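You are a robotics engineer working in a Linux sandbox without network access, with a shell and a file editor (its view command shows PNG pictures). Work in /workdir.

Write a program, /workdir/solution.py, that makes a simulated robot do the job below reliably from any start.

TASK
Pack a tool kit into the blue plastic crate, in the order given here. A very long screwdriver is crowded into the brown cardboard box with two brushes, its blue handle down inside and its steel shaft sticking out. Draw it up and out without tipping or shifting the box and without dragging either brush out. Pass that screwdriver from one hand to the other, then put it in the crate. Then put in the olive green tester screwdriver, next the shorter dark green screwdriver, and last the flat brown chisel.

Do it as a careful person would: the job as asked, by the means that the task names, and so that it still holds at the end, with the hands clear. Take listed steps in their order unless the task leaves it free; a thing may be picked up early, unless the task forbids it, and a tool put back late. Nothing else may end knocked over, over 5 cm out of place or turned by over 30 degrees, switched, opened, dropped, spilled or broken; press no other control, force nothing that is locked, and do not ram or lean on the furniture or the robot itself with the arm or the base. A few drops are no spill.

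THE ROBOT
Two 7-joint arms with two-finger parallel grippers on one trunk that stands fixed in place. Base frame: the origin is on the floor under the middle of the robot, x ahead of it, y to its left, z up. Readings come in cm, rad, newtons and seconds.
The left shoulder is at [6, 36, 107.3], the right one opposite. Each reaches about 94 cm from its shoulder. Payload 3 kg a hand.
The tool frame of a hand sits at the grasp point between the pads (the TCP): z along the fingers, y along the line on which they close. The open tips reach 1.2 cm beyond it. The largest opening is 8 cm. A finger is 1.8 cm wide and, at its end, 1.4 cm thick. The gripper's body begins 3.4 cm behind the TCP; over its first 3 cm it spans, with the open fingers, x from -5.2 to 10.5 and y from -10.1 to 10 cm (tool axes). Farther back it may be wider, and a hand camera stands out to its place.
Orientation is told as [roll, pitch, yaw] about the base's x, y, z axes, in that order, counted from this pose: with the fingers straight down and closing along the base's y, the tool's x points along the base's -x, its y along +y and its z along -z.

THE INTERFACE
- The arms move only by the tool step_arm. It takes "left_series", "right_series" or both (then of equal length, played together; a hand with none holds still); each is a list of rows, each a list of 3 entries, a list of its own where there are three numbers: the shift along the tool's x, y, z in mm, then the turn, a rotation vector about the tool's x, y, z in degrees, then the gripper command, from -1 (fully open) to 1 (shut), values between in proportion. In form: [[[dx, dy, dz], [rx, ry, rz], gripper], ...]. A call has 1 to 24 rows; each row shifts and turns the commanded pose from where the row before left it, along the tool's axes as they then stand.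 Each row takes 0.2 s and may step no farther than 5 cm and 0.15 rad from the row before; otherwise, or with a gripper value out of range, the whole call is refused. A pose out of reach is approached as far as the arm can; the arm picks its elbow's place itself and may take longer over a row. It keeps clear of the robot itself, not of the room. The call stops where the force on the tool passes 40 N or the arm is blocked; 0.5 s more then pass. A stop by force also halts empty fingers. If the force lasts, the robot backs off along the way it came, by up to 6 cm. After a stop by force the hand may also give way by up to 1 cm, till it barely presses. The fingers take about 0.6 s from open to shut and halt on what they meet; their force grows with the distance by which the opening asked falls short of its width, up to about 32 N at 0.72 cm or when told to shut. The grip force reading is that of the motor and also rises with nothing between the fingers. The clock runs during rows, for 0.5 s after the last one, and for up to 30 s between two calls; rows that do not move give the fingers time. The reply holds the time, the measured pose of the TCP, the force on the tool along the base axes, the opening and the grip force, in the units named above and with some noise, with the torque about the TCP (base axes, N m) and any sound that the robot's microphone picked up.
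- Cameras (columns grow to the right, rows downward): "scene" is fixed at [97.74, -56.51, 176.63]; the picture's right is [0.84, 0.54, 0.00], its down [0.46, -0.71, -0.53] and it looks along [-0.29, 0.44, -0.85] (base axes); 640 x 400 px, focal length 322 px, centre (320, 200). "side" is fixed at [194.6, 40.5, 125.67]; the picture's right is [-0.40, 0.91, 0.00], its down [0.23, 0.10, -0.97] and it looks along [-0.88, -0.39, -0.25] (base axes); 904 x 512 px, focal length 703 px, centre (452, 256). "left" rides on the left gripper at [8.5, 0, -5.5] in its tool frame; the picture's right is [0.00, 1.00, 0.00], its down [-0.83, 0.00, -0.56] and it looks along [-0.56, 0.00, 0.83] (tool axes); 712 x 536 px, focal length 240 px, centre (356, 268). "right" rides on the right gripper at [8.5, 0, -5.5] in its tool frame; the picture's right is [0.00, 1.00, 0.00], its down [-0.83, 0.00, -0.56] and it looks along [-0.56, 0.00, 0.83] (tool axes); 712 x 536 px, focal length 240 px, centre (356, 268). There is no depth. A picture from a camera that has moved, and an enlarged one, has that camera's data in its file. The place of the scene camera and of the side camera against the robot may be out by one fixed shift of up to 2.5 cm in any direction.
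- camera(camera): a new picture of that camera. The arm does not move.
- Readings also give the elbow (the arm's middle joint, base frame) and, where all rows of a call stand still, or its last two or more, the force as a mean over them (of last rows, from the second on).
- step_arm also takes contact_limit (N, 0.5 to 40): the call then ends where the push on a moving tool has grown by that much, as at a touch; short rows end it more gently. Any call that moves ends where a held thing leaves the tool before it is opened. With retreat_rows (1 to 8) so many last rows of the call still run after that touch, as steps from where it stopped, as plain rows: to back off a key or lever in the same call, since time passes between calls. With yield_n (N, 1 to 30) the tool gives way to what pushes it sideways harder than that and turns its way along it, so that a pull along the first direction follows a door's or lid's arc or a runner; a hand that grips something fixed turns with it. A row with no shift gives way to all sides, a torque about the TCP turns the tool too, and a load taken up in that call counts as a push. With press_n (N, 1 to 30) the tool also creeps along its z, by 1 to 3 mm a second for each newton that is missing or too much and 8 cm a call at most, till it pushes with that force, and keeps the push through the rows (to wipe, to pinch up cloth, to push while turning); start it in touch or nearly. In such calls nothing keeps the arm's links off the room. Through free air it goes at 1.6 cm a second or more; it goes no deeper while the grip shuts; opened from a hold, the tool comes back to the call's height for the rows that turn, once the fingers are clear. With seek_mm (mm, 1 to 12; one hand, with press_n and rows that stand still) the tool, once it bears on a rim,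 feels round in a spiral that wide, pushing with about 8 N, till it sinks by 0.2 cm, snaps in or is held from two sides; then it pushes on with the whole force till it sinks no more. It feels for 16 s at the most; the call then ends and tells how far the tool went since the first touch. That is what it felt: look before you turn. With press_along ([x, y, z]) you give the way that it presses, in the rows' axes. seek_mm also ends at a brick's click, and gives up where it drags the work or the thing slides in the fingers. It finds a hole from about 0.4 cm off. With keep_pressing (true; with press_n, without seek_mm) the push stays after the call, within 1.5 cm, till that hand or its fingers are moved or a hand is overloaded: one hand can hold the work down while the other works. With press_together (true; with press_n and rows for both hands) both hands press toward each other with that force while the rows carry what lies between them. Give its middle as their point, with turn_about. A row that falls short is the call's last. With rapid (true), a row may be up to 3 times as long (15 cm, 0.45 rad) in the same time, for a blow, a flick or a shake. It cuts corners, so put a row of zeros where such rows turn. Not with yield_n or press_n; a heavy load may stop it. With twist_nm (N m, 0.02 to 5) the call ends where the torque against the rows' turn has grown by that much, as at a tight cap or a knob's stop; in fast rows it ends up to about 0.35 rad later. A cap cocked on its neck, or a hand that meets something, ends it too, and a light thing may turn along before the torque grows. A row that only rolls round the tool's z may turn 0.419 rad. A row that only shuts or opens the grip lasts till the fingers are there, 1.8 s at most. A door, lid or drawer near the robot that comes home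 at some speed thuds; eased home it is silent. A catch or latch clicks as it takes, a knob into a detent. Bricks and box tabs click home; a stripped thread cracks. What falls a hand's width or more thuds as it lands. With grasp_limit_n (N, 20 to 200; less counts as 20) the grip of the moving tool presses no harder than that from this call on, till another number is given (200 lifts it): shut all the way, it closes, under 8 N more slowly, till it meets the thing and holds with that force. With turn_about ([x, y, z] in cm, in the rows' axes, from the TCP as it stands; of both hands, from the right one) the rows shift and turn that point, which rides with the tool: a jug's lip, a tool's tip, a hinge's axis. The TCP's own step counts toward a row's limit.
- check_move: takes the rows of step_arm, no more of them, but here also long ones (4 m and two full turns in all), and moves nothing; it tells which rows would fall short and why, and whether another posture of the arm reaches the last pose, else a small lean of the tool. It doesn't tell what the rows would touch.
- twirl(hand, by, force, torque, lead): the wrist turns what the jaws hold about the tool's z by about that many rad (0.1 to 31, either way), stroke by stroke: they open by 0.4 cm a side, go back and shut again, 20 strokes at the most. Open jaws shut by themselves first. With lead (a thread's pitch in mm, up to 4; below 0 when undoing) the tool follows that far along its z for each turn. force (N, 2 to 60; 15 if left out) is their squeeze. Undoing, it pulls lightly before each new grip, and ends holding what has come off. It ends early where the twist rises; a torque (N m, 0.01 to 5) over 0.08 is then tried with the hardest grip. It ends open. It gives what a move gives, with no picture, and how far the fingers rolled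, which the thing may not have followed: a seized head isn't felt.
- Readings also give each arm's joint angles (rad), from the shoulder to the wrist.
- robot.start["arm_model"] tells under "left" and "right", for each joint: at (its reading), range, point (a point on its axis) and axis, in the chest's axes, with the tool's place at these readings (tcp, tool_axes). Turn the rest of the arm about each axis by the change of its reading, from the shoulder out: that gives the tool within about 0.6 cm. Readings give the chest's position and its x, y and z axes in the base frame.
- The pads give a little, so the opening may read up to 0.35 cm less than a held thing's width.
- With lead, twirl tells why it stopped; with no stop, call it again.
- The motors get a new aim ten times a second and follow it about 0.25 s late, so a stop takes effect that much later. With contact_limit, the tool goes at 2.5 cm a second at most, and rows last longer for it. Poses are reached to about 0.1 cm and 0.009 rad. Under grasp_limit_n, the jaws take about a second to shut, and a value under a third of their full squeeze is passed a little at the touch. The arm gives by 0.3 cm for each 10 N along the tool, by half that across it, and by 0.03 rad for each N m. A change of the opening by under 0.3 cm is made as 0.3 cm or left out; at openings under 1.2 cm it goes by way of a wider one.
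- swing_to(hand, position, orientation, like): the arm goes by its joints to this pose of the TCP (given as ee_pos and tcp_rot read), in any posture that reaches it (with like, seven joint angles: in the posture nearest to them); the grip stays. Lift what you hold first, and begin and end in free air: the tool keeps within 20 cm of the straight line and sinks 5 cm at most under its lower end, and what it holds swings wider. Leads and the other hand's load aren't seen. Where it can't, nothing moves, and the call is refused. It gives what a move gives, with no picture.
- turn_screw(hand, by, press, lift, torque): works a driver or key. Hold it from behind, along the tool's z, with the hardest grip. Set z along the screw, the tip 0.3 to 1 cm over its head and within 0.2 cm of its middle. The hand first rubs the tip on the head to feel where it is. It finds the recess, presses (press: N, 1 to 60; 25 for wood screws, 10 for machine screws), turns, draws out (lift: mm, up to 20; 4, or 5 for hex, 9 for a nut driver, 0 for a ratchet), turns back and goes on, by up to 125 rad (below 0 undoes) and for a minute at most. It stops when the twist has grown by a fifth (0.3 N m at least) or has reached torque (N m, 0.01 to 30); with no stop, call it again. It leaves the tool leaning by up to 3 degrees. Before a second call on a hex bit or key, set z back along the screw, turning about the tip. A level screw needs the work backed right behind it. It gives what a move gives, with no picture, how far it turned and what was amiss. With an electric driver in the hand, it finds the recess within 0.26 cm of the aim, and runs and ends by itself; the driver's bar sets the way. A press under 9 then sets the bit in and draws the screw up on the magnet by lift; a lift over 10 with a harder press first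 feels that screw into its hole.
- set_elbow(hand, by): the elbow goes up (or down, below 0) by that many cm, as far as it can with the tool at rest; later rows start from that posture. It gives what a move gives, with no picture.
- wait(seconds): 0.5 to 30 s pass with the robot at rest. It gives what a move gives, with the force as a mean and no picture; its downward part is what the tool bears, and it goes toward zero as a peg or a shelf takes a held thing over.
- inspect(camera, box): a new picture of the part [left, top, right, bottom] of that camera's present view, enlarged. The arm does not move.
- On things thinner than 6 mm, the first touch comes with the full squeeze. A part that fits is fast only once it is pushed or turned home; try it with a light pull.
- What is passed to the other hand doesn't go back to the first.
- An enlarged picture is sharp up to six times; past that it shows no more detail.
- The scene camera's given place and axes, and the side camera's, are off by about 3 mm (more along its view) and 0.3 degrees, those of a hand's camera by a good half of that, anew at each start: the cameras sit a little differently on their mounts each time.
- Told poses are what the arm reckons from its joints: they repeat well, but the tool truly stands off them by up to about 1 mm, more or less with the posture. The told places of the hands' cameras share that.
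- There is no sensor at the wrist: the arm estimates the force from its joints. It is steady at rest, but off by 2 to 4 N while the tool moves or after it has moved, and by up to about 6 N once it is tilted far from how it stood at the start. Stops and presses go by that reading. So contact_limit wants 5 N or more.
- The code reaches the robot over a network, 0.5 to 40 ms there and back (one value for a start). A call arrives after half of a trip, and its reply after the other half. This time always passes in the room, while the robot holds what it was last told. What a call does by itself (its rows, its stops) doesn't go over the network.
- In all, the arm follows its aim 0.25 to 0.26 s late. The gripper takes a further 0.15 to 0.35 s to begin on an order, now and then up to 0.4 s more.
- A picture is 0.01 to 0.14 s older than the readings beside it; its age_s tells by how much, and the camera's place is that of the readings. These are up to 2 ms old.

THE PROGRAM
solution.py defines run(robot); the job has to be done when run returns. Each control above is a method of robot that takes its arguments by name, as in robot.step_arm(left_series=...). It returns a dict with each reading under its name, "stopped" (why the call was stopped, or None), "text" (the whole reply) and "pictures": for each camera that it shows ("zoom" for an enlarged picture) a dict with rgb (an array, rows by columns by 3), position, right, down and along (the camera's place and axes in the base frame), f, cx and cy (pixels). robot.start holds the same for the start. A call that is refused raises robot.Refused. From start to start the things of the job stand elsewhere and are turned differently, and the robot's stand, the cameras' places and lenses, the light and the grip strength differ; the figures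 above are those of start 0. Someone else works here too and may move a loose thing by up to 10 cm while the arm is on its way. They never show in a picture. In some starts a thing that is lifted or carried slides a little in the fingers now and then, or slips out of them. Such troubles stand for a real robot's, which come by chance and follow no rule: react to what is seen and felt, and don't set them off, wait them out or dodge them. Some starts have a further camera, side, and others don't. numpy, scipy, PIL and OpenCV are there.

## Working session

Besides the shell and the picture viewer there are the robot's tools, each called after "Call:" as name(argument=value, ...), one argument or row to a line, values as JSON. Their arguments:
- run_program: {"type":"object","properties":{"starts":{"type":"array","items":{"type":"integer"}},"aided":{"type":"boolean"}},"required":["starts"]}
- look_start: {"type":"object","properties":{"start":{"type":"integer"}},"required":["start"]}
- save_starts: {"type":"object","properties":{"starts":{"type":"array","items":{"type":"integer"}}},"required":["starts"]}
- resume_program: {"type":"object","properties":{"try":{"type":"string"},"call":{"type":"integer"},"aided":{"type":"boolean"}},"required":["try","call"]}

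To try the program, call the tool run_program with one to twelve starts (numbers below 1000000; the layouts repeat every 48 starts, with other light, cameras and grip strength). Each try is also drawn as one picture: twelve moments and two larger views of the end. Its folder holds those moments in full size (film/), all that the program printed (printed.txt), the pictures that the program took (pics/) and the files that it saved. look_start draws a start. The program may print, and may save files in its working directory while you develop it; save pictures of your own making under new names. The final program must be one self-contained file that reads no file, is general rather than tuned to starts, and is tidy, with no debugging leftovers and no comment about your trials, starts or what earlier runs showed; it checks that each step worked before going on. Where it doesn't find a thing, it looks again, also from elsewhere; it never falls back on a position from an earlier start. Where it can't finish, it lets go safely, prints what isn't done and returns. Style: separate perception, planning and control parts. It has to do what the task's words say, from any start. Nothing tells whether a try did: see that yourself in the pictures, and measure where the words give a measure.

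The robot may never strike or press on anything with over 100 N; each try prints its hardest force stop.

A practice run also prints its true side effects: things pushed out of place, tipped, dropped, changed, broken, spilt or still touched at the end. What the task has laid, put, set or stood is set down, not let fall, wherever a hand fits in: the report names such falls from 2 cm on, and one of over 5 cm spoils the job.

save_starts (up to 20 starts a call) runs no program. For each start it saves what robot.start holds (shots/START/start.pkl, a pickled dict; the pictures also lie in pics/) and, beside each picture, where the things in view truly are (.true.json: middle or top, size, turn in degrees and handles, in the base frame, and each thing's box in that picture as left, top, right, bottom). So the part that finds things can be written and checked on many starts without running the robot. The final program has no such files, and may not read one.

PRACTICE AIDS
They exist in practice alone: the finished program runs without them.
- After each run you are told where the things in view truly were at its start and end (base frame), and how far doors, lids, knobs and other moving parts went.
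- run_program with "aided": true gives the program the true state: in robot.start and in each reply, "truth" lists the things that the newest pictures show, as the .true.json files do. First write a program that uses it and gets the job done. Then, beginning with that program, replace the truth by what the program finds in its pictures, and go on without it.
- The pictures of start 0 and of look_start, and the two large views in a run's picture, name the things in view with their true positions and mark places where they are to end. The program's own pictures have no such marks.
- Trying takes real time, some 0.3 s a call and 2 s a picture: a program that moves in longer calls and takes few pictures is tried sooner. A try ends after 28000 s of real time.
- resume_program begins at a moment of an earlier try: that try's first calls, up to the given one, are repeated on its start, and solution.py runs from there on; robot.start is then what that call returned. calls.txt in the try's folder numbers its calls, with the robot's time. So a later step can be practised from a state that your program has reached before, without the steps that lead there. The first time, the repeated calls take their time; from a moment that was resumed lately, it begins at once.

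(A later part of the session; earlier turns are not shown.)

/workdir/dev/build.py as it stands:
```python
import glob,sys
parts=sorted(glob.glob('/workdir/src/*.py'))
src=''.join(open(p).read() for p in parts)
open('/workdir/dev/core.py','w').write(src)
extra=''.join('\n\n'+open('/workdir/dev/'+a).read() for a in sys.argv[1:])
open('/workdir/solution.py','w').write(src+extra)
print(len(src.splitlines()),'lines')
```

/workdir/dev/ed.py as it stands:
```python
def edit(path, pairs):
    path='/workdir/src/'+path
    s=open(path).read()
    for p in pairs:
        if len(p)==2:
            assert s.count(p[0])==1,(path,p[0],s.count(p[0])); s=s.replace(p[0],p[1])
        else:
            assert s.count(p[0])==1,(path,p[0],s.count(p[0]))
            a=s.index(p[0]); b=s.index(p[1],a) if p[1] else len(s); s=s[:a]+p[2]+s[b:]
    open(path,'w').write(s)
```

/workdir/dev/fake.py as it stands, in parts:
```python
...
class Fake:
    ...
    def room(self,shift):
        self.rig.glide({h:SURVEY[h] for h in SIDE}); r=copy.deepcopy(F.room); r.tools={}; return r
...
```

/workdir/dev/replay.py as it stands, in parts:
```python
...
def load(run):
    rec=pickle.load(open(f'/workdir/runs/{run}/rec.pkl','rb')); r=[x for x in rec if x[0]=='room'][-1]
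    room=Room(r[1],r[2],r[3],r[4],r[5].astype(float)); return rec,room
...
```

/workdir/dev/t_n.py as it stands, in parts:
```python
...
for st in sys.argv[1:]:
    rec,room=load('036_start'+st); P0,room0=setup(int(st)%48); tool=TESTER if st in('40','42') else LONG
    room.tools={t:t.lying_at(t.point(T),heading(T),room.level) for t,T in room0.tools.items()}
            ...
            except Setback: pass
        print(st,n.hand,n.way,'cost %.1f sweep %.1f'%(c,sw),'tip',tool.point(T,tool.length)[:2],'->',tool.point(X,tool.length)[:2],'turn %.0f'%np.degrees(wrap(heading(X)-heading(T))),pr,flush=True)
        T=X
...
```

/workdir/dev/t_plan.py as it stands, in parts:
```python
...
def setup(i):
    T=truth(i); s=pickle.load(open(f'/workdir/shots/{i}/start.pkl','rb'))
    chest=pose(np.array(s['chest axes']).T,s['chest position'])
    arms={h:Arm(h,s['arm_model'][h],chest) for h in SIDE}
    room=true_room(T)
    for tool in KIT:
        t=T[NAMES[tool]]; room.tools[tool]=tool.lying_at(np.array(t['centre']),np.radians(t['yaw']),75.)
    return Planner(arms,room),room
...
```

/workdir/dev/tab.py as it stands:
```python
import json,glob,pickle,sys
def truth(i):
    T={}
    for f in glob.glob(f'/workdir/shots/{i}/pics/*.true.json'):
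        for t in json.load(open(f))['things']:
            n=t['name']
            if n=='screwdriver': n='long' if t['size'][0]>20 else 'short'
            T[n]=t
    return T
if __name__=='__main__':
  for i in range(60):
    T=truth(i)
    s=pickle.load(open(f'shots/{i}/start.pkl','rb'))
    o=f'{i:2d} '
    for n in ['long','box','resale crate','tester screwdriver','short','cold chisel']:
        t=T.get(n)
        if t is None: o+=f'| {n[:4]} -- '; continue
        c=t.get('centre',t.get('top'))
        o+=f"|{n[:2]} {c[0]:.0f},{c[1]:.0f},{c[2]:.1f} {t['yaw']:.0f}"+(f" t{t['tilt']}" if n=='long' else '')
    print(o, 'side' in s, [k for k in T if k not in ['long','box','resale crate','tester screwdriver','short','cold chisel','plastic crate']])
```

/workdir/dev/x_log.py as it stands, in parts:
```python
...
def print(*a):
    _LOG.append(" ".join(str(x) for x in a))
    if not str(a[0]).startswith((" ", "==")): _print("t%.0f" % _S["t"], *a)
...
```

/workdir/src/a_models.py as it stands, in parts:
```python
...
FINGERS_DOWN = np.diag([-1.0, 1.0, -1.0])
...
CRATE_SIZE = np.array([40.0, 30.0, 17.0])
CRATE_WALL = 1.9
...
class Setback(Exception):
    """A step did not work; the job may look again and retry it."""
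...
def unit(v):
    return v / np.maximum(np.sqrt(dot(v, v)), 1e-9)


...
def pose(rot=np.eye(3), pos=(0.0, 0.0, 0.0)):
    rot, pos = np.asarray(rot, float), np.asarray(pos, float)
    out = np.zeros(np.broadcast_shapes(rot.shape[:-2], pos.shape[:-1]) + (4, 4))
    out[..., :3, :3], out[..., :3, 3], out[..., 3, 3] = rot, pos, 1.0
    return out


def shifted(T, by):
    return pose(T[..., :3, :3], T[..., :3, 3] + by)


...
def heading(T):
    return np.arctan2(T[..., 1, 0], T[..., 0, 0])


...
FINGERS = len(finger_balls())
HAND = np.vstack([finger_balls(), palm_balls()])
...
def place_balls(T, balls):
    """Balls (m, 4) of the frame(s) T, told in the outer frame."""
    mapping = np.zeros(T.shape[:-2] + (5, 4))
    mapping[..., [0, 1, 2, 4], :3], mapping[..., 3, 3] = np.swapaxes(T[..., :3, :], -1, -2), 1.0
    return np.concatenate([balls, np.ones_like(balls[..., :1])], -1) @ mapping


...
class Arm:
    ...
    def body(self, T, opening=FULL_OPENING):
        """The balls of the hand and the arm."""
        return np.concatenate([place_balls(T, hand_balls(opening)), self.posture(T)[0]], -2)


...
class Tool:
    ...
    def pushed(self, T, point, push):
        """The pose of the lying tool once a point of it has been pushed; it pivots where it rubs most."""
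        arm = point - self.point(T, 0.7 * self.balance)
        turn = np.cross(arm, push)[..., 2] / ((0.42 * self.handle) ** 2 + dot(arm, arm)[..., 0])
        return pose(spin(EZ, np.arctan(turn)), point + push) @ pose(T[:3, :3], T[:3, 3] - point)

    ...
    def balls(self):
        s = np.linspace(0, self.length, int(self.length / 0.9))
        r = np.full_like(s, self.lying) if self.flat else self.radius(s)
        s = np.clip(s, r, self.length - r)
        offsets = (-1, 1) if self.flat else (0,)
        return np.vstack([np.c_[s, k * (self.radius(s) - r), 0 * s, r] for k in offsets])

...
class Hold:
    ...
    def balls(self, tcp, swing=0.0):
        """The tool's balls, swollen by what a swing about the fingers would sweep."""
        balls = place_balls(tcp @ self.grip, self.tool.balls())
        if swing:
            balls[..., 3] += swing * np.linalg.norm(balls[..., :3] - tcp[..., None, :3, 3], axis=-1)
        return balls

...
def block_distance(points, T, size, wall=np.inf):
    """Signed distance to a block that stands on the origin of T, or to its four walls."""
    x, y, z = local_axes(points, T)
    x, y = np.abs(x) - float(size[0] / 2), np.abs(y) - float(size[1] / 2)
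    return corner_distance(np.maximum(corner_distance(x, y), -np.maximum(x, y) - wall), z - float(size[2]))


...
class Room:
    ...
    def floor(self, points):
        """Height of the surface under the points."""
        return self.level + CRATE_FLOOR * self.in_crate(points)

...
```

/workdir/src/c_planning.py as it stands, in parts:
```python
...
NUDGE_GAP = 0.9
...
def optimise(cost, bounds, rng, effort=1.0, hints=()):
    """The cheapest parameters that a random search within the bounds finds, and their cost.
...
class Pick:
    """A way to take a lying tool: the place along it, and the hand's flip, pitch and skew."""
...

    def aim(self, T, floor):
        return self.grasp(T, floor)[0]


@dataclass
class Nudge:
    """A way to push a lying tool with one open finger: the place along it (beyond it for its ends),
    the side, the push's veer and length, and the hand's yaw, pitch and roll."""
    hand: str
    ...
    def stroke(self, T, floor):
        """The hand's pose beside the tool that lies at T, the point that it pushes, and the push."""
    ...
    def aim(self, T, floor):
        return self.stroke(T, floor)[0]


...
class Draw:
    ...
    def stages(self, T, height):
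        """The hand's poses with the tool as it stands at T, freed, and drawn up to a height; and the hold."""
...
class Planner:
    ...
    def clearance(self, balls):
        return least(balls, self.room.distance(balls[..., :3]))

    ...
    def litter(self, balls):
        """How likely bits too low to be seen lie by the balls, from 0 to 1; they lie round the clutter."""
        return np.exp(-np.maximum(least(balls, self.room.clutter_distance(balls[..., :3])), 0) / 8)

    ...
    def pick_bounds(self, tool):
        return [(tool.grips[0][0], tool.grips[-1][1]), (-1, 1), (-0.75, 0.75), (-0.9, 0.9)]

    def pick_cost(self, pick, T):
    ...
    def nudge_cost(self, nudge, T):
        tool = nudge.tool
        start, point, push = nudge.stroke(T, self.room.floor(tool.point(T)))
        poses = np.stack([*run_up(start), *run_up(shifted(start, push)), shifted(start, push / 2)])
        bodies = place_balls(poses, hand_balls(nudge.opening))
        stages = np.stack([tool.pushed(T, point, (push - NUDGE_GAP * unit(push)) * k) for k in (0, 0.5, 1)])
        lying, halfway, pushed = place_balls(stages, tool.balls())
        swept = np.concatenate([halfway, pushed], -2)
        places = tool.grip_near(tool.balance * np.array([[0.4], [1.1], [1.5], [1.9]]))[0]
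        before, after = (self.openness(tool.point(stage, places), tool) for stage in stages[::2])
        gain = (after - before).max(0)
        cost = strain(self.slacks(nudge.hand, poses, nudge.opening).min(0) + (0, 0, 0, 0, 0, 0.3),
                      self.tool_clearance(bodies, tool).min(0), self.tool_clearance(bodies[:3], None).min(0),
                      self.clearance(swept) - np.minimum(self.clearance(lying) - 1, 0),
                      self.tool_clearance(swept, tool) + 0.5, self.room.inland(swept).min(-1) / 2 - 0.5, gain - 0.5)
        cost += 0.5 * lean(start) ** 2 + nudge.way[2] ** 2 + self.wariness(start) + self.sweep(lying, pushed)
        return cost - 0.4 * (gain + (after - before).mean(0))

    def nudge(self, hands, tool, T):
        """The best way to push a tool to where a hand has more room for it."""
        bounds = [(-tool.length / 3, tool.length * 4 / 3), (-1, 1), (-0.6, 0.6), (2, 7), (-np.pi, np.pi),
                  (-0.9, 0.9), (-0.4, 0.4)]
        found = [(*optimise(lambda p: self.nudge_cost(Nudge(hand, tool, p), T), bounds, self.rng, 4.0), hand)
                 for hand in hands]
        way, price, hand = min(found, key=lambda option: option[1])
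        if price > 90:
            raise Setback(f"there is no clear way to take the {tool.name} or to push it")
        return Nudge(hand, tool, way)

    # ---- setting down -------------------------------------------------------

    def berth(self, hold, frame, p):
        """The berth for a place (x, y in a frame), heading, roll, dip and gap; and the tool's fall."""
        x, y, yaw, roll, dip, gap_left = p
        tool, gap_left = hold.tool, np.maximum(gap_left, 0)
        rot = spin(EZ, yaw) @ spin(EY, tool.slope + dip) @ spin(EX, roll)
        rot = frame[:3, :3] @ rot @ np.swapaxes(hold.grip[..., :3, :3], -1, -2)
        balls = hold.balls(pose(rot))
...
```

```bash
cd /workdir; for d in runs/0{17,28,34,35,36}_start*; do awk -v d=$d '/plan take the long/{if(NF>14 && !seen)last=$0} /== hand_over/{seen=1} /held long/{if(!done){done=1; split(last,a,"["); split(a[2],b," "); if(b[1]+0>20) print d, "s=" b[1], $0}}' $d/log.txt 2>/dev/null; done | sed -E 's/held long screwdriver//; s/ +/ /g' | cut -c1-190; grep -v "^    #" runs/036_start40/log.txt | grep -n -E "crate moved|== |plan take|Setback" | sed -n 8,50p | cut -c1-160
```

```text
runs/017_start48 s=26.08 expected [ 67.36 -25.13 92.82] seen [ 66.49 -27.32 89.11] -83 s0.51 v0.66 turn 20.6 true ([66.7, -26.7, 90.1], -82.0, 25) 1.0s
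runs/017_start50 s=28. expected [ 70.07 -16.42 85.28] seen [ 68.09 -16.41 82.5 ] -102 s0.60 v0.55 turn 22.8 true ([68.0, -16.4, 82.3], -102.0, 21) 0.7s
runs/017_start53 s=24.73 expected [ 66.6 -29.33 85.31] seen [ 65.57 -29.53 83.37] -79 s0.52 v0.59 turn 17.2 true ([65.6, -29.3, 83.3], -79.0, 33) 0.4s
runs/017_start54 s=23.65 expected [ 71.41 -29.3 86.47] seen [ 70.72 -30.97 84.81] -85 s0.88 v0.08 turn 17.7 true ([70.9, -30.6, 85.1], -84.0, 47) 2.5s
runs/017_start66 s=28. expected [ 67.19 -23.01 86.4 ] seen [ 63.77 -23.96 82.98] -93 s0.49 v0.74 turn 24.3 true ([64.0, -23.3, 82.9], -91.0, 33) 1.2s
runs/017_start70 s=27.62 expected [ 60.18 -28.95 91.8 ] seen [ 53.81 -31.51 87.6 ] -63 s0.60 v0.82 turn 53.8 true ([53.5, -31.4, 87.1], -62.0, 147) 3.0s
runs/017_start84 s=27.59 expected [ 59.67 -22.92 88.41] seen [ 58.19 -23.73 86.12] -77 s0.59 v0.68 turn 18.3 true ([58.1, -23.3, 85.8], -77.0, 79) 0.6s
runs/028_start15 s=20.02 expected [69.66 -9.58 88.47] seen [70.04 -9.63 88.36] -18 s0.74 v0.69 turn 1.5 true ([70.2, -9.8, 88.5], -19.0, 21) 0.1s
runs/028_start16 s=22.05 expected [ 71.31 -15.51 86.78] seen [ 71.93 -15.78 86.85] -18 s0.68 v0.84 turn 0.5 true ([72.4, -15.9, 86.8], -18.0, 25) 0.4s
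runs/028_start17 s=21.85 expected [ 73.52 -17.13 96.72] seen [ 74.38 -16.55 95.88] -38 s0.60 v0.93 turn 21.2 true ([74.4, -16.7, 95.9], -39.0, 73) 1.2s
runs/028_start19 s=22.03 expected [71.87 -8.3 99.64] seen [72.02 -8.32 99.68] -14 s0.55 v0.31 turn 0.9 true ([72.8, -8.5, 99.7], -13.0, 27) 0.3s
runs/028_start21 s=20.75 expected [ 73.7 -17.84 83.42] seen [ 76.47 -12.98 83.66] -116 s0.19 v0.42 turn 2.5 true ([73.7, -17.8, 83.4], -118.0, 11) 6.4s
runs/028_start51 s=24.44 expected [ 77.88 -18.85 100.77] seen [ 78.09 -18.65 100.45] -16 s0.71 v0.50 turn 6.0 true ([78.2, -18.5, 100.3], -15.0, 63) 0.2s
runs/028_start54 s=22.17 expected [ 75.73 -22.24 86.7 ] seen [ 76.63 -22.29 86.52] -13 s0.69 v0.56 turn 0.9 true ([76.9, -22.5, 86.6], -13.0, 21) 0.2s
runs/028_start8 s=22.87 expected [ 73.81 -3.23 100.67] seen [ 75.15 -2.63 100.06] -17 s0.60 v0.64 turn 12.4 true ([75.5, -3.0, 100.3], -17.0, 31) 0.2s
runs/034_start26 s=22.63 expected [ 69.33 -16.18 98.81] seen [ 70.72 -15.56 97.93] -34 s0.68 e0.80 v0.86 turn 19.2 true ([70.9, -15.9, 98.1], -34.0, 21) 0.9s
runs/034_start28 s=21.59 expected [ 70.77 -19.47 87.69] seen [ 71.04 -19.11 87.04] -35 s0.74 e0.83 v0.79 turn 11.4 true ([71.3, -19.4, 87.3], -35.0, 58) 0.3s
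runs/034_start30 s=22.85 expected [ 70.8 -13.89 86.59] seen [ 71.79 -14.17 86.41] -22 s0.69 e0.76 v0.93 turn 1.2 true ([71.5, -14.2, 86.6], -22.0, 55) 0.2s
runs/034_start33 s=20.78 expected [ 71.98 -21.35 93.17] seen [ 71.9 -21.37 93.13] -126 s0.74 e0.79 v0.50 turn 4.4 true ([71.9, -21.2, 93.1], -126.0, 17) 0.1s
runs/034_start35 s=20.14 expected [ 71.88 -25.85 86.16] seen [ 71.86 -26.07 86.13] -91 s0.67 e0.73 v0.72 turn 4.8 true ([71.8, -26.1, 86.0], -91.0, 48) 0.1s
runs/034_start77 s=21.84 expected [ 64.72 -25.64 87.97] seen [ 65.12 -25.86 87.85] -36 s0.76 e0.84 v0.74 turn 0.4 true ([65.1, -25.9, 88.0], -36.0, 4) 0.2s
runs/035_start42 s=22.23 expected [ 71.05 -12.1 96.43] seen [ 71.79 -12.33 96.34] -23 s0.67 e0.80 v0.83 turn 0.2 true ([71.9, -12.4, 96.4], -23.0, 60) 0.1s
runs/035_start44 s=21.65 expected [ 79.35 11.74 100.93] seen [80.44 12.35 99.68] -42 s0.57 e0.67 v0.84 turn 30.0 true ([80.4, 12.3, 99.7], -41.0, 35) 1.6s
runs/036_start114 s=22.71 expected [ 66.5 -27.73 84.87] seen [ 66.53 -26.97 84.67] -103 s0.71 e0.80 v0.84 turn 1.2 true ([66.4, -27.7, 84.7], -103.0, 29) 0.1s
runs/036_start20 s=21.84 expected [66.89 2.35 97.56] seen [66.94 2.37 97.55] 11 s0.63 e0.72 v0.72 turn 1.1 true ([67.0, 2.4, 97.4], 11.0, 70) 0.1s
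runs/036_start36 s=21.65 expected [ 57.98 -26.22 86.19] seen [ 58.06 -26.82 86.17] -78 s0.50 e0.59 v0.68 turn 3.6 true ([58.3, -28.1, 86.2], -77.0, 68) 0.2s
runs/036_start46 s=22.14 expected [ 55.95 -26.21 92.9 ] seen [ 55.56 -26.07 92.56] -87 s0.48 e0.51 v0.64 turn 0.7 true ([56.0, -27.4, 92.8], -86.0, 70) 0.1s
runs/036_start47 s=22.51 expected [ 55.72 -28.81 97.17] seen [ 55.61 -28.83 97.08] -95 s0.39 e0.52 v0.68 turn 1.0 true ([55.7, -29.0, 97.2], -95.0, 47) 7.8s
runs/036_start91 s=20.43 expected [ 69.16 -5.23 100.69] seen [ 69.68 -5.01 100.5 ] 0 s0.72 e0.73 v0.45 turn 0.6 true ([69.6, -5.2, 100.7], -1.0, 75) 0.1s
26:  crate moved False 0.0s match 0.71 [('box', [87.1, 4.1, 82.5]), ('plastic crate', [77.0, 28.0, 83.5])]
28:== stow
29:  crate moved False 0.0s match 0.71 [('box', [87.1, 4.1, 82.5]), ('plastic crate', [77.0, 28.0, 83.5])]
33:  crate moved False 0.0s match 0.75 [('box', [87.1, 4.1, 82.5]), ('plastic crate', [77.0, 28.0, 83.5])]
36:  crate moved False 0.0s match 0.75 [('box', [87.1, 4.1, 82.5]), ('plastic crate', [77.0, 28.0, 83.5])]
38:== fetch tester screwdriver
44:== push
45:== fetch tester screwdriver
53:== push
54:== fetch tester screwdriver
62:== push
63:== fetch tester screwdriver
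71:== push
72:== fetch tester screwdriver
76:  plan take the tester screwdriver [ 1.52 -0.49  0.03 -0.54  1.81 -1.35 -0.36 -0.1   0.05  1.4 ] cost 12.7 2.7s
77:  plan take the tester screwdriver [  1.51  -0.86   0.03  -0.58  57.21 -19.35  -0.16   0.06  -0.     0.  ] cost 11.2 1.0s
78:  plan take the tester screwdriver [ 2.01 -0.06 -0.17 -0.49 68.6  -8.18 -0.21  0.07  0.04  0.  ] cost 6.1 1.0s
82:== lay_nearer
85:== fetch tester screwdriver
86:  plan take the tester screwdriver [ 2.93 -0.78 -0.08 -0.    3.76 -3.7  -2.26  0.1  -0.11 -3.06] cost 0.5 0.7s
91:== stow
93:  crate moved True 3.1s match 0.08 [('box', [87.1, 4.1, 82.5]), ('plastic crate', [78.8, 27.6, 83.5])]
96:  crate moved False 0.0s match 0.78 [('box', [87.1, 4.1, 82.5]), ('plastic crate', [78.8, 27.6, 83.5])]
98:  crate moved False 0.0s match 0.77 [('box', [87.1, 4.1, 82.5]), ('plastic crate', [78.8, 27.6, 83.5])]
100:== fetch short screwdriver
101:  plan take the short screwdriver [ 3.6   0.7   0.16 -0.   -9.41  2.42  0.56  0.22 -0.1  -2.6 ] cost 0.7 0.7s
105:== stow
106:  crate moved False 0.0s match 0.75 [('box', [87.1, 4.1, 82.5]), ('plastic crate', [78.8, 27.6, 83.5])]
109:Setback: a move was stopped: stopped in row 6 (left hand): the held thing left the tool; the commanded pose is now the measured one.
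110:== recover
111:== fetch short screwdriver
116:  plan take the short screwdriver [ 3.14  0.9   0.11  0.11 -7.65  3.41  2.34 -0.01 -0.2  -3.27] cost 1.7 0.7s
120:== stow
121:  crate moved False 0.0s match 0.74 [('box', [87.1, 4.1, 82.5]), ('plastic crate', [78.8, 27.6, 83.5])]
124:  crate moved False 0.0s match 0.69 [('box', [87.1, 4.1, 82.5]), ('plastic crate', [78.8, 27.6, 83.5])]
126:  crate moved False 0.0s match 0.69 [('box', [87.1, 4.1, 82.5]), ('plastic crate', [78.8, 27.6, 83.5])]
128:== fetch chisel
129:  plan take the chisel [ 6.6   0.89  0.18 -0.01  0.54 -4.16  1.27  0.06 -0.16 -1.58] cost 1.0 1.0s
134:== stow
135:  crate moved False 0.0s match 0.75 [('box', [87.1, 4.1, 82.5]), ('plastic crate', [78.8, 27.6, 83.5])]
138:  crate moved False 0.0s match 0.76 [('box', [87.1, 4.1, 82.5]), ('plastic crate', [78.8, 27.6, 83.5])]
140:  crate moved False 0.0s match 0.76 [('box', [87.1, 4.1, 82.5]), ('plastic crate', [78.8, 27.6, 83.5])]
142:== finish
```

```bash
cd /workdir; cat > /tmp/e.py <<'EOF'
from ed import edit
edit('c_planning.py',[
('''        stages = np.stack([tool.pushed(T, point, (push - NUDGE_GAP * unit(push)) * k) for k in (0, 0.5, 1)])
''','''        stages = np.stack([nudge.outcome(T, share) for share in (0, 0.5, 1)])
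'''),
('''        start, point, push = nudge.stroke(T, self.room.floor(tool.point(T)))
''','''        start, _, push = nudge.stroke(T, self.room.floor(tool.point(T)))
'''),
('''        return cost - 0.4 * (gain + (after - before).mean(0))
''','''        return cost + 6 * self.litter(bodies[0, :, :FINGERS]) - 0.4 * (gain + (after - before).mean(0))
'''),
('''    def aim(self, T, floor):
        return self.stroke(T, floor)[0]
''','''    def aim(self, T, floor):
        return self.stroke(T, floor)[0]

    def outcome(self, T, share=1.0):
        """Where the tool that lies at T should be after a share of the push."""
        _, point, push = self.stroke(T, 0.0)
        return self.tool.pushed(T, point, share * (push - NUDGE_GAP * unit(push)))
'''),
('''    def nudge(self, hands, tool, T):''','''    # ---- setting down''','''    def awkwardness(self, hands, tool, T):
        """The cost of the easiest grasp of a tool that lies at T."""
        return min(optimise(lambda p: self.pick_cost(Pick(hand, tool, p), T)[0], self.pick_bounds(tool), self.rng)[1]
                   for hand in hands)

    def nudge(self, hands, tool, T):
        """Of the best pushes at each stretch of a tool, the one after which it is easiest to take."""
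        marks, options = tool.length * np.array([-0.3, 0, 0.25, 0.6, 1, 1.3]), []
        for hand, stretch in itertools.product(hands, zip(marks, marks[1:])):
            bounds = [stretch, (-1, 1), (-0.6, 0.6), (2, 7), (-np.pi, np.pi), (-0.9, 0.9), (-0.4, 0.4)]
            way, price = optimise(lambda p: self.nudge_cost(Nudge(hand, tool, p), T), bounds, self.rng, 1.5)
            if price < 90:
                nudge = Nudge(hand, tool, way)
                options.append((price + min(self.awkwardness(hands, tool, nudge.outcome(T)), 25), nudge))
        if not options:
            raise Setback(f"there is no clear way to take the {tool.name} or to push it")
        return min(options, key=lambda option: option[0])[1]

'''),
])
EOF
dev/py /tmp/e.py;  python3 dev/build.py x_log.py
sed -i 's/    rec,room=load/    t0=time.time(); rec,room=load/; s/,pr,flush=True)/,pr,"%.0fs"%(time.time()-t0),flush=True)/' dev/t_n.py
export OMP_NUM_THREADS=1 OPENBLAS_NUM_THREADS=1; (dev/py dev/t_n.py 43 91 20 42 > /tmp/fa.txt 2>&1 & dev/py dev/t_n.py 18 36 40 > /tmp/fb.txt 2>&1; wait); cat /tmp/fa.txt /tmp/fb.txt
```

```text
2340 lines
43 right [32.69  0.72  0.17  5.61  0.26  0.36 -0.01] cost 3.6 sweep 1.3 tip [ 71.7  -43.99] -> [ 65.31 -44.86] turn -12 [] 34s
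43 right [30.77  0.18  0.22  5.79  3.14 -0.3   0.19] cost 3.3 sweep 1.2 tip [ 65.31 -44.86] -> [ 58.2  -44.45] turn -13 ['right s26 skew0.07 23.9'] 34s
43 right [30.38  0.48  0.6   3.68 -3.14 -0.03  0.23] cost 3.9 sweep 0.8 tip [ 58.2  -44.45] -> [ 53.83 -44.61] turn -7 ['right s26 skew0.36 32.0'] 30s
91 right [30.58  0.74  0.26  6.98  3.14 -0.38  0.19] cost 2.6 sweep 1.6 tip [ 71.7  -43.99] -> [ 63.23 -45.52] turn -16 ['right s26 skew0.00 20.8'] 32s
91 right [30.28  0.05  0.32  4.2   3.14 -0.15  0.26] cost 2.9 sweep 0.8 tip [ 63.23 -45.52] -> [ 58.01 -45.29] turn -10 ['right s23 skew0.10 19.2'] 31s
91 right [36.8  -0.54 -0.6   3.53  0.54  0.41 -0.09] cost 4.1 sweep 1.7 tip [ 58.01 -45.29] -> [ 59.77 -48.34] turn 6 ['right s25 skew0.04 23.0'] 31s
20 right [28.25  0.21  0.09  7.   -0.07  0.38 -0.04] cost 1.8 sweep 1.8 tip [ 71.7  -48.99] -> [ 62.07 -49.18] turn -18 ['left s3 skew0.44 67.2', 'right s19 skew0.00 10.7'] 29s
42 left [ 3.23  0.28 -0.    6.6  -2.13  0.71  0.01] cost -2.1 sweep 0.6 tip [75.33  1.78] -> [73.25 -7.67] turn -21 ['left s4 skew0.00 3.7', 'right s4 skew-0.00 3.7'] 27s
18 right [28.3   0.84  0.43  5.2  -3.14 -0.12  0.11] cost 3.1 sweep 1.5 tip [ 83.18 -48.64] -> [ 76.76 -51.05] turn -12 ['right s24 skew0.01 18.1'] 29s
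18 right [22.06  0.9   0.6   7.    3.14 -0.33  0.19] cost 4.1 sweep 2.0 tip [ 76.76 -51.05] -> [ 65.5  -52.42] turn -20 ['right s21 skew0.06 16.9'] 28s
18 right [26.91  0.81  0.37  6.5   3.1   0.31  0.03] cost 1.7 sweep 1.3 tip [ 65.5  -52.42] -> [ 56.76 -49.8 ] turn -17 ['right s14 skew0.00 12.2'] 29s
36 right [27.9   0.47 -0.02  5.84 -3.11 -0.25  0.07] cost 2.5 sweep 1.6 tip [ 78.24 -40.65] -> [ 70.03 -41.19] turn -16 ['right s23 skew-0.00 14.2'] 32s
40 right [11.8  -0.23 -0.54  4.33 -1.58 -0.58 -0.4 ] cost 5.6 sweep 0.2 tip [53.89 29.19] -> [50.04 31.16] turn 21 ['right s4 skew0.82 17.6'] 25s
40 right [-0.55  0.99  0.28  4.45 -2.09 -0.56 -0.4 ] cost 4.5 sweep 0.2 tip [50.04 31.16] -> [49.78 33.75] turn -8 ['right s4 skew0.67 13.4'] 25s
```

```bash
cd /workdir; cat > /tmp/e.py <<'EOF'
from ed import edit
edit('c_planning.py',[
('''                      self.clearance(swept) - np.minimum(self.clearance(lying) - 1, 0),
''','''                      self.clearance(ahead) - np.minimum(self.clearance(lying), 0), self.clearance(swept) + 3,
'''),
('''        swept = np.concatenate([halfway, pushed], -2)
''','''        ahead, swept = place_balls(shifted(stages[0], push), tool.balls()), np.concatenate([halfway, pushed], -2)
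'''),
])
EOF
dev/py /tmp/e.py;  python3 dev/build.py x_log.py
export OMP_NUM_THREADS=1 OPENBLAS_NUM_THREADS=1; (dev/py dev/t_n.py 43 91 20 42 > /tmp/fa.txt 2>&1 & dev/py dev/t_n.py 18 114 36 40 > /tmp/fb.txt 2>&1; wait); cat /tmp/fa.txt /tmp/fb.txt
```

```text
2340 lines
43 right [ 0.    0.18 -0.23  5.48 -3.04  0.06  0.  ] cost 5.0 sweep 3.0 tip [ 71.7  -43.99] -> [ 84.04 -38.19] turn 29 ['left s3 skew0.00 14.7', 'right s2 skew-0.00 13.7'] 28s
91 right [ 0.    0.81 -0.38  5.74 -3.03  0.03  0.05] cost 5.6 sweep 3.6 tip [ 71.7  -43.99] -> [ 84.05 -37.35] turn 29 ['left s5 skew0.00 17.2', 'right s3 skew0.00 14.2'] 27s
20 right [28.38  0.93  0.24  7.   -0.04  0.43 -0.04] cost 1.6 sweep 1.7 tip [ 71.7  -48.99] -> [ 62.37 -50.29] turn -18 ['left s2 skew0.42 67.0', 'right s19 skew0.00 10.8'] 32s
42 right [ 5.09  0.33 -0.    7.    1.9  -0.51  0.29] cost -1.9 sweep 0.8 tip [75.33  1.78] -> [70.83 -9.96] turn -52 ['left s4 skew0.00 3.7', 'right s4 skew0.00 3.5'] 28s
18 right [28.26  0.91  0.48  6.47  3.14 -0.15  0.06] cost 2.1 sweep 1.8 tip [ 83.18 -48.64] -> [ 75.43 -51.88] turn -15 ['right s20 skew-0.00 15.7'] 33s
114 right [26.81  0.6   0.42  6.45  3.13 -0.21  0.11] cost 2.0 sweep 1.7 tip [ 83.18 -48.64] -> [ 74.65 -51.48] turn -16 ['right s21 skew0.00 14.4'] 32s
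36 right [27.33  0.82 -0.05  6.7   3.14 -0.3   0.05] cost 2.3 sweep 1.8 tip [ 78.24 -40.65] -> [ 68.58 -41.02] turn -18 ['right s22 skew0.00 13.9'] 30s
40 right [11.7  -0.65 -0.59  5.66 -1.8  -0.54 -0.24] cost 5.2 sweep 0.3 tip [53.89 29.19] -> [48.93 31.98] turn 26 ['right s3 skew0.73 14.5'] 28s
```

```bash
cd /workdir; export OMP_NUM_THREADS=1 OPENBLAS_NUM_THREADS=1; (timeout 560 python3 dev/fake.py 43 18 20 22 26 > /tmp/fa.txt 2>&1 &  timeout 560 python3 dev/fake.py 36 42 6 40 > /tmp/fb.txt 2>&1; wait); cat /tmp/fa.txt /tmp/fb.txt | cut -c1-170 | head -70
```

```text
 43 ok   falls 0.0 0.1 0.2 0.6 hand 1.0 arm 2.5 load 1.2 other 3.6 reach 1.3 shoves 1 grasps 6 t294 cpu94
 18 ok   falls 0.0 0.4 0.3 0.5 hand 0.9 arm 1.8 load 1.2 other 4.2 reach 1.1 shoves 0 grasps 5 t213 cpu20
 20 ok   falls 0.3 0.3 0.1 0.0 hand 2.0 arm 3.4 load 2.0 other 3.6 reach 2.0 shoves 0 grasps 5 t225 cpu18
 22 ok   falls 0.3 -0.1 0.2 0.4 hand 1.1 arm 2.4 load 1.9 other 2.3 reach 2.4 shoves 0 grasps 5 t218 cpu13
 26 ok   falls 0.3 0.2 0.0 0.1 hand 1.2 arm 2.6 load 0.7 other 3.5 reach 1.5 shoves 0 grasps 6 t252 cpu21
 36 ok   falls 0.3 0.1 0.3 0.4 hand 0.2 arm 3.5 load -0.7 other 4.3 reach 1.3 shoves 0 grasps 5 t217 cpu18
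 42 ok   falls 0.2 0.2 0.2 0.2 hand 0.4 arm 2.6 load 1.7 other 2.6 reach 2.9 shoves 1 grasps 5 t231 cpu55
  6 ok   falls 0.2 0.2 0.3 0.1 hand 1.0 arm 2.4 load 1.4 other 3.1 reach 1.4 shoves 0 grasps 6 t248 cpu24
 40 ok   falls 0.3 -0.0 0.3 0.2 hand 0.3 arm 2.2 load -0.7 other 4.2 reach 2.1 shoves 1 grasps 6 t368 cpu189
```

```bash
cd /workdir; python3 dev/build.py x_log.py; grep -n "AWKWARD" src/e_job.py; awk '/== fetch tester/{n++} n>=4 && n<=5' runs/036_start40/log.txt | grep -v -E "camera|inspect" | sed -E 's/ \|.* true/ true/; s/screwdriver//; s/ +/ /g' | cut -c1-190 | head -70
```

```text
2340 lines
15:AWKWARD = 16.0
212:        if best and price > AWKWARD and self.nudges[tool] < MOST_NUDGES:
== fetch tester 
 plan look [ 55.15 25.2 101.95 -0.95 0.56] cost 2.3 0.1s
 route right 1 0.0s
 #95 t289 r 21r [55.19, 25.26, 101.93] [-0. 0.56 -0.95] w 7.98 F [-1.6, -1.0, -1.1] 
 #96 t289 r 1r [55.22, 25.25, 101.94] [ 0. 0.56 -0.95] w 7.98 F [-1.2, -1.3, -1.0] 
 sight tester [55.52 32.27 75.71] 72 s0.68 e0.73 v0.87 true ([55.5, 32.3, 75.7], 70.0, 23) 0.1s
 plan nudge right [ 0.03 -0.38 -0.25 4. -1.42 -0.54 -0.24] 10.0s
 route right 1 0.0s
 #98 t317 r 21r [49.19, 25.12, 86.78] [-0.25 -0.54 -0.17] w 7.98 F [-0.2, -0.7, 2.3] 
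 again tester [55.66 32.37 75.71] 71 s0.66 e0.74 v0.44 expected [55.52 32.27 75.71] true ([55.5, 32.3, 75.7], 70.0, 23) 0.0s
 #100 t318 r 2r [50.01, 24.54, 85.27] [-0.24 -0.54 -0.18] w 7.98 F [-1.5, 0.3, 1.8] 
 #101 t322 r 17r c [54.14, 21.6, 78.38] [-0.24 -0.54 -0.18] w 7.98 F [-0.6, 0.8, 1.9] 
 #102 t325 r 23r c [54.1, 21.63, 77.52] [-0.23 -0.54 -0.18] w 7.98 F [0.1, -0.5, 1.8] stopped in row 12 (right hand): the force on the tool changed by as much as was asked; the commanded pos
 #103 t326 r 2r [54.12, 21.64, 77.65] [-0.24 -0.54 -0.18] w 7.98 F [-0.2, -0.3, 0.9] 
 last tester [56. 32.44 75.65] 69 s0.00 e0.64 v0.66 expected [55.56 32.3 75.65] true ([55.5, 32.3, 75.7], 70.0, 23)
== push
 #105 t328 r 10r c [49.96, 24.21, 77.76] [-0.24 -0.54 -0.18] w 7.98 F [-2.5, 0.9, 1.0] 
 #106 t333 r 22r c [45.07, 27.79, 86.91] [-0.24 -0.54 -0.18] w 7.98 F [-0.3, 0.8, -1.5] 
== fetch tester 
 plan look [ 56.01 24.61 108.38 -1.06 0.6 ] cost 2.6 0.2s
 route right 1 0.1s
 #107 t339 r 22r [56.07, 24.68, 108.35] [-0. 0.6 -1.06] w 7.98 F [-2.1, -1.5, 0.2] 
 #108 t340 r 1r [56.06, 24.69, 108.35] [ 0. 0.6 -1.06] w 7.98 F [-1.7, -1.5, -0.1] 
 sight tester [53.6 33.64 75.71] 51 s0.69 e0.75 v0.95 true ([53.6, 33.6, 75.7], 50.0, 23) 0.1s
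 plan take the tester [ 1.52 -0.49 0.03 -0.54 1.81 -1.35 -0.36 -0.1 0.05 1.4 ] cost 12.7 2.7s
 plan take the tester [ 1.51 -0.86 0.03 -0.58 57.21 -19.35 -0.16 0.06 -0. 0. ] cost 11.2 1.0s
 plan take the tester [ 2.01 -0.06 -0.17 -0.49 68.6 -8.18 -0.21 0.07 0.04 0. ] cost 6.1 1.0s
 route right 1 0.0s
 #110 t350 r 24r [49.34, 29.89, 87.27] [-0. -0.17 0.4 ] w 5.08 F [-1.1, -0.3, 0.9] 
 again tester [53.59 33.67 75.71] 50 s0.72 e0.72 v0.88 expected [53.6 33.64 75.71] true ([53.6, 33.6, 75.7], 50.0, 23) 0.0s
 #112 t351 r 2r [49.75, 30.13, 85.37] [ 0. -0.17 0.39] w 5.08 F [0.0, -0.7, 0.1] 
 #113 t355 r 17r c [51.0, 30.63, 77.1] [ 0. -0.17 0.39] w 5.08 F [1.6, 0.1, 0.1] 
 #114 t358 r 23r c [51.06, 30.65, 76.37] [ 0. -0.17 0.39] w 5.08 F [0.9, 0.7, 0.6] stopped in row 12 (right hand): the force on the tool changed by as much as was asked; the commanded pose n
 #115 t359 r 2r [51.08, 30.67, 76.47] [ 0. -0.17 0.39] w 5.08 F [0.9, 0.6, 0.2] 
 last tester [53.55 33.7 75.74] 50 s0.04 e0.48 v0.87 expected [53.59 33.67 75.74] true ([53.6, 33.6, 75.7], 50.0, 23)
 #117 t361 r 1r [50.87, 30.75, 76.46] [ 0. -0.17 0.4 ] w 1.36 F [-2.7, 1.1, 0.3] 
 #118 t362 r 1r [50.87, 30.75, 76.46] [ 0. -0.17 0.4 ] w 1.33 F [-2.7, 1.0, 0.4] 
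 #119 t363 r 7r c [50.86, 30.68, 79.74] [-0. -0.16 0.4 ] w 1.29 F [-3.3, -0.8, -3.3] 
== lay_nearer
 plan lay the tester on the bench [68.36 -7.27 -0.28 0. 0.03 0. ] cost 1.6 0.6s
 route right 3 0.8s
 #120 t367 r 8r [37.48, 27.45, 85.83] [ 0. -0.15 0.06] w 1.29 F [1.2, 0.8, 1.3] 
 #121 t369 r 8r [35.34, 11.43, 82.8] [-0. -0.14 -0.28] w 1.26 F [0.0, 0.0, -0.8] 
 #122 t373 r 17r [68.29, -7.32, 81.84] [ 0.01 -0.14 -0.29] w 1.26 F [1.0, 1.5, 0.2] 
 #123 t375 r 9r c [68.25, -7.27, 77.39] [ 0.01 -0.14 -0.28] w 1.26 F [-0.4, 0.4, -1.0] 
 #124 t378 r 24r c [68.32, -7.23, 76.69] [ 0.01 -0.15 -0.28] w 1.26 F [-0.5, 1.1, 0.7] stopped in row 12 (right hand): the force on the tool changed by as much as was asked; the commanded po
 #125 t379 r 2r [68.33, -7.31, 76.77] [ 0. -0.14 -0.28] w 1.26 F [-0.4, 2.0, -1.2] 
 #126 t380 r 1r [68.33, -7.31, 76.77] [ 0. -0.14 -0.28] w 2.97 F [-0.4, 1.8, -1.1] 
 #127 t383 r 11r c [68.33, -7.26, 82.23] [ 0. -0.14 -0.28] w 2.97 F [-0.4, 1.5, 0.1] 
```

```bash
cd /workdir; cat > dev/t_c.py <<'EOF'
import sys,re; from replay import *
from t_plan import setup
st=sys.argv[1]; P0,room0=setup(int(st.split('start')[1])%48); rec,room=load(st)
print('seen crate',room.crate[:3,3].round(2),np.degrees(heading(room.crate)).round(1),'true',room0.crate[:3,3],np.degrees(heading(room0.crate)))
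for l in open(f'/workdir/runs/{st}/log.txt'):
    m=re.match(r'\s+#(\d+) t(\d+) ([lr]) (\d+r(?: c)?) \[(.*?)\] \[(.*?)\] w ([\d.]+) F (\[.*?\])',l)
    if not m or not int(sys.argv[2])<=int(m[2])<=int(sys.argv[3]): continue
    h='left' if m[3]=='l' else 'right'; T=pose(Rotation.from_euler('xyz',list(map(float,m[6].split()))).as_matrix()@FINGERS_DOWN,list(map(float,m[5].split(','))))
    b=P0.arms[h].body(T,float(m[7])); d=block_distance(b[:,:3],room0.crate,CRATE_SIZE,CRATE_WALL)-b[:,3]; k=d.argmin()
    if d[k]<2.5: print(m[1],m[2],h,m[4],m[5],m[8],'gap %.1f'%d[k],'finger' if k<FINGERS else 'palm' if k<len(HAND) else 'arm%d'%(k-len(HAND)),b[k,:3].round(1))
EOF
dev/py dev/t_c.py 036_start40 135 408; ls runs/036_start40/ runs/036_start40/pics | head -20; grep -c . runs/036_start40/calls.txt
```

```text
seen crate [76.92 28.47 75.14] -0.7 true [77. 28. 75.] 0.0
65 174 right 17r c 53.58, 11.96, 79.09 [-2.2, 1.0, 1.0] gap 0.7 palm [55.1 21.9 80.3]
66 177 right 24r c 53.54, 11.92, 78.18 [-0.1, 0.1, 2.4] gap 0.7 palm [55.1 21.9 79.4]
67 178 right 2r 53.52, 11.87, 78.21 [-1.6, 0.2, 0.5] gap 0.7 palm [55.1 21.8 79.4]
77 223 right 17r c 52.46, 15.01, 79.1 [0.9, 0.8, 1.1] gap 1.4 palm [54.4 24.9 80.4]
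78 226 right 24r c 52.54, 15.16, 78.18 [-0.2, 0.0, 1.6] gap 1.3 palm [54.5 25.  79.6]
79 227 right 2r 52.57, 15.02, 78.27 [0.0, 0.4, 0.6] gap 1.2 palm [54.6 24.9 79.7]
89 271 right 17r c 52.32, 17.55, 78.96 [0.9, 0.1, 1.1] gap 1.7 palm [54.3 20.1 85. ]
90 274 right 24r c 52.28, 17.59, 78.02 [0.2, -1.0, 3.5] gap 1.8 palm [54.2 20.1 84.1]
91 275 right 2r 52.27, 17.6, 78.13 [1.2, -0.4, 2.7] gap 1.7 palm [54.2 20.1 84.2]
101 322 right 17r c 54.14, 21.6, 78.38 [-0.6, 0.8, 1.9] gap 0.2 palm [55.6 31.3 80.9]
102 325 right 23r c 54.1, 21.63, 77.52 [0.1, -0.5, 1.8] gap 0.3 palm [55.5 31.4 80.1]
103 326 right 2r 54.12, 21.64, 77.65 [-0.2, -0.3, 0.9] gap 0.3 palm [55.5 31.4 80.2]
112 351 right 2r 49.75, 30.13, 85.37 [0.0, -0.7, 0.1] gap 2.4 palm [53.4 21.9 90.1]
113 355 right 17r c 51.0, 30.63, 77.1 [1.6, 0.1, 0.1] gap 1.2 palm [54.6 22.4 81.8]
114 358 right 23r c 51.06, 30.65, 76.37 [0.9, 0.7, 0.6] gap 1.1 palm [54.7 22.4 81.1]
115 359 right 2r 51.08, 30.67, 76.47 [0.9, 0.6, 0.2] gap 1.1 palm [54.7 22.4 81.2]
117 361 right 1r 50.87, 30.75, 76.46 [-2.7, 1.1, 0.3] gap 1.2 palm [54.6 22.5 81.2]
118 362 right 1r 50.87, 30.75, 76.46 [-2.7, 1.0, 0.4] gap 1.2 palm [54.6 22.5 81.2]
119 363 right 7r c 50.86, 30.68, 79.74 [-3.3, -0.8, -3.3] gap 1.2 palm [54.6 22.5 84.4]
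runs/036_start40/:
calls.txt
film
film.png
log.txt
pics
printed.txt
rec.pkl
solution.py

runs/036_start40/pics:
000_left.json
000_left.png
000_right.json
000_right.png
000_scene.json
000_scene.png
000_side.json
000_side.png
002_left.json
215
```

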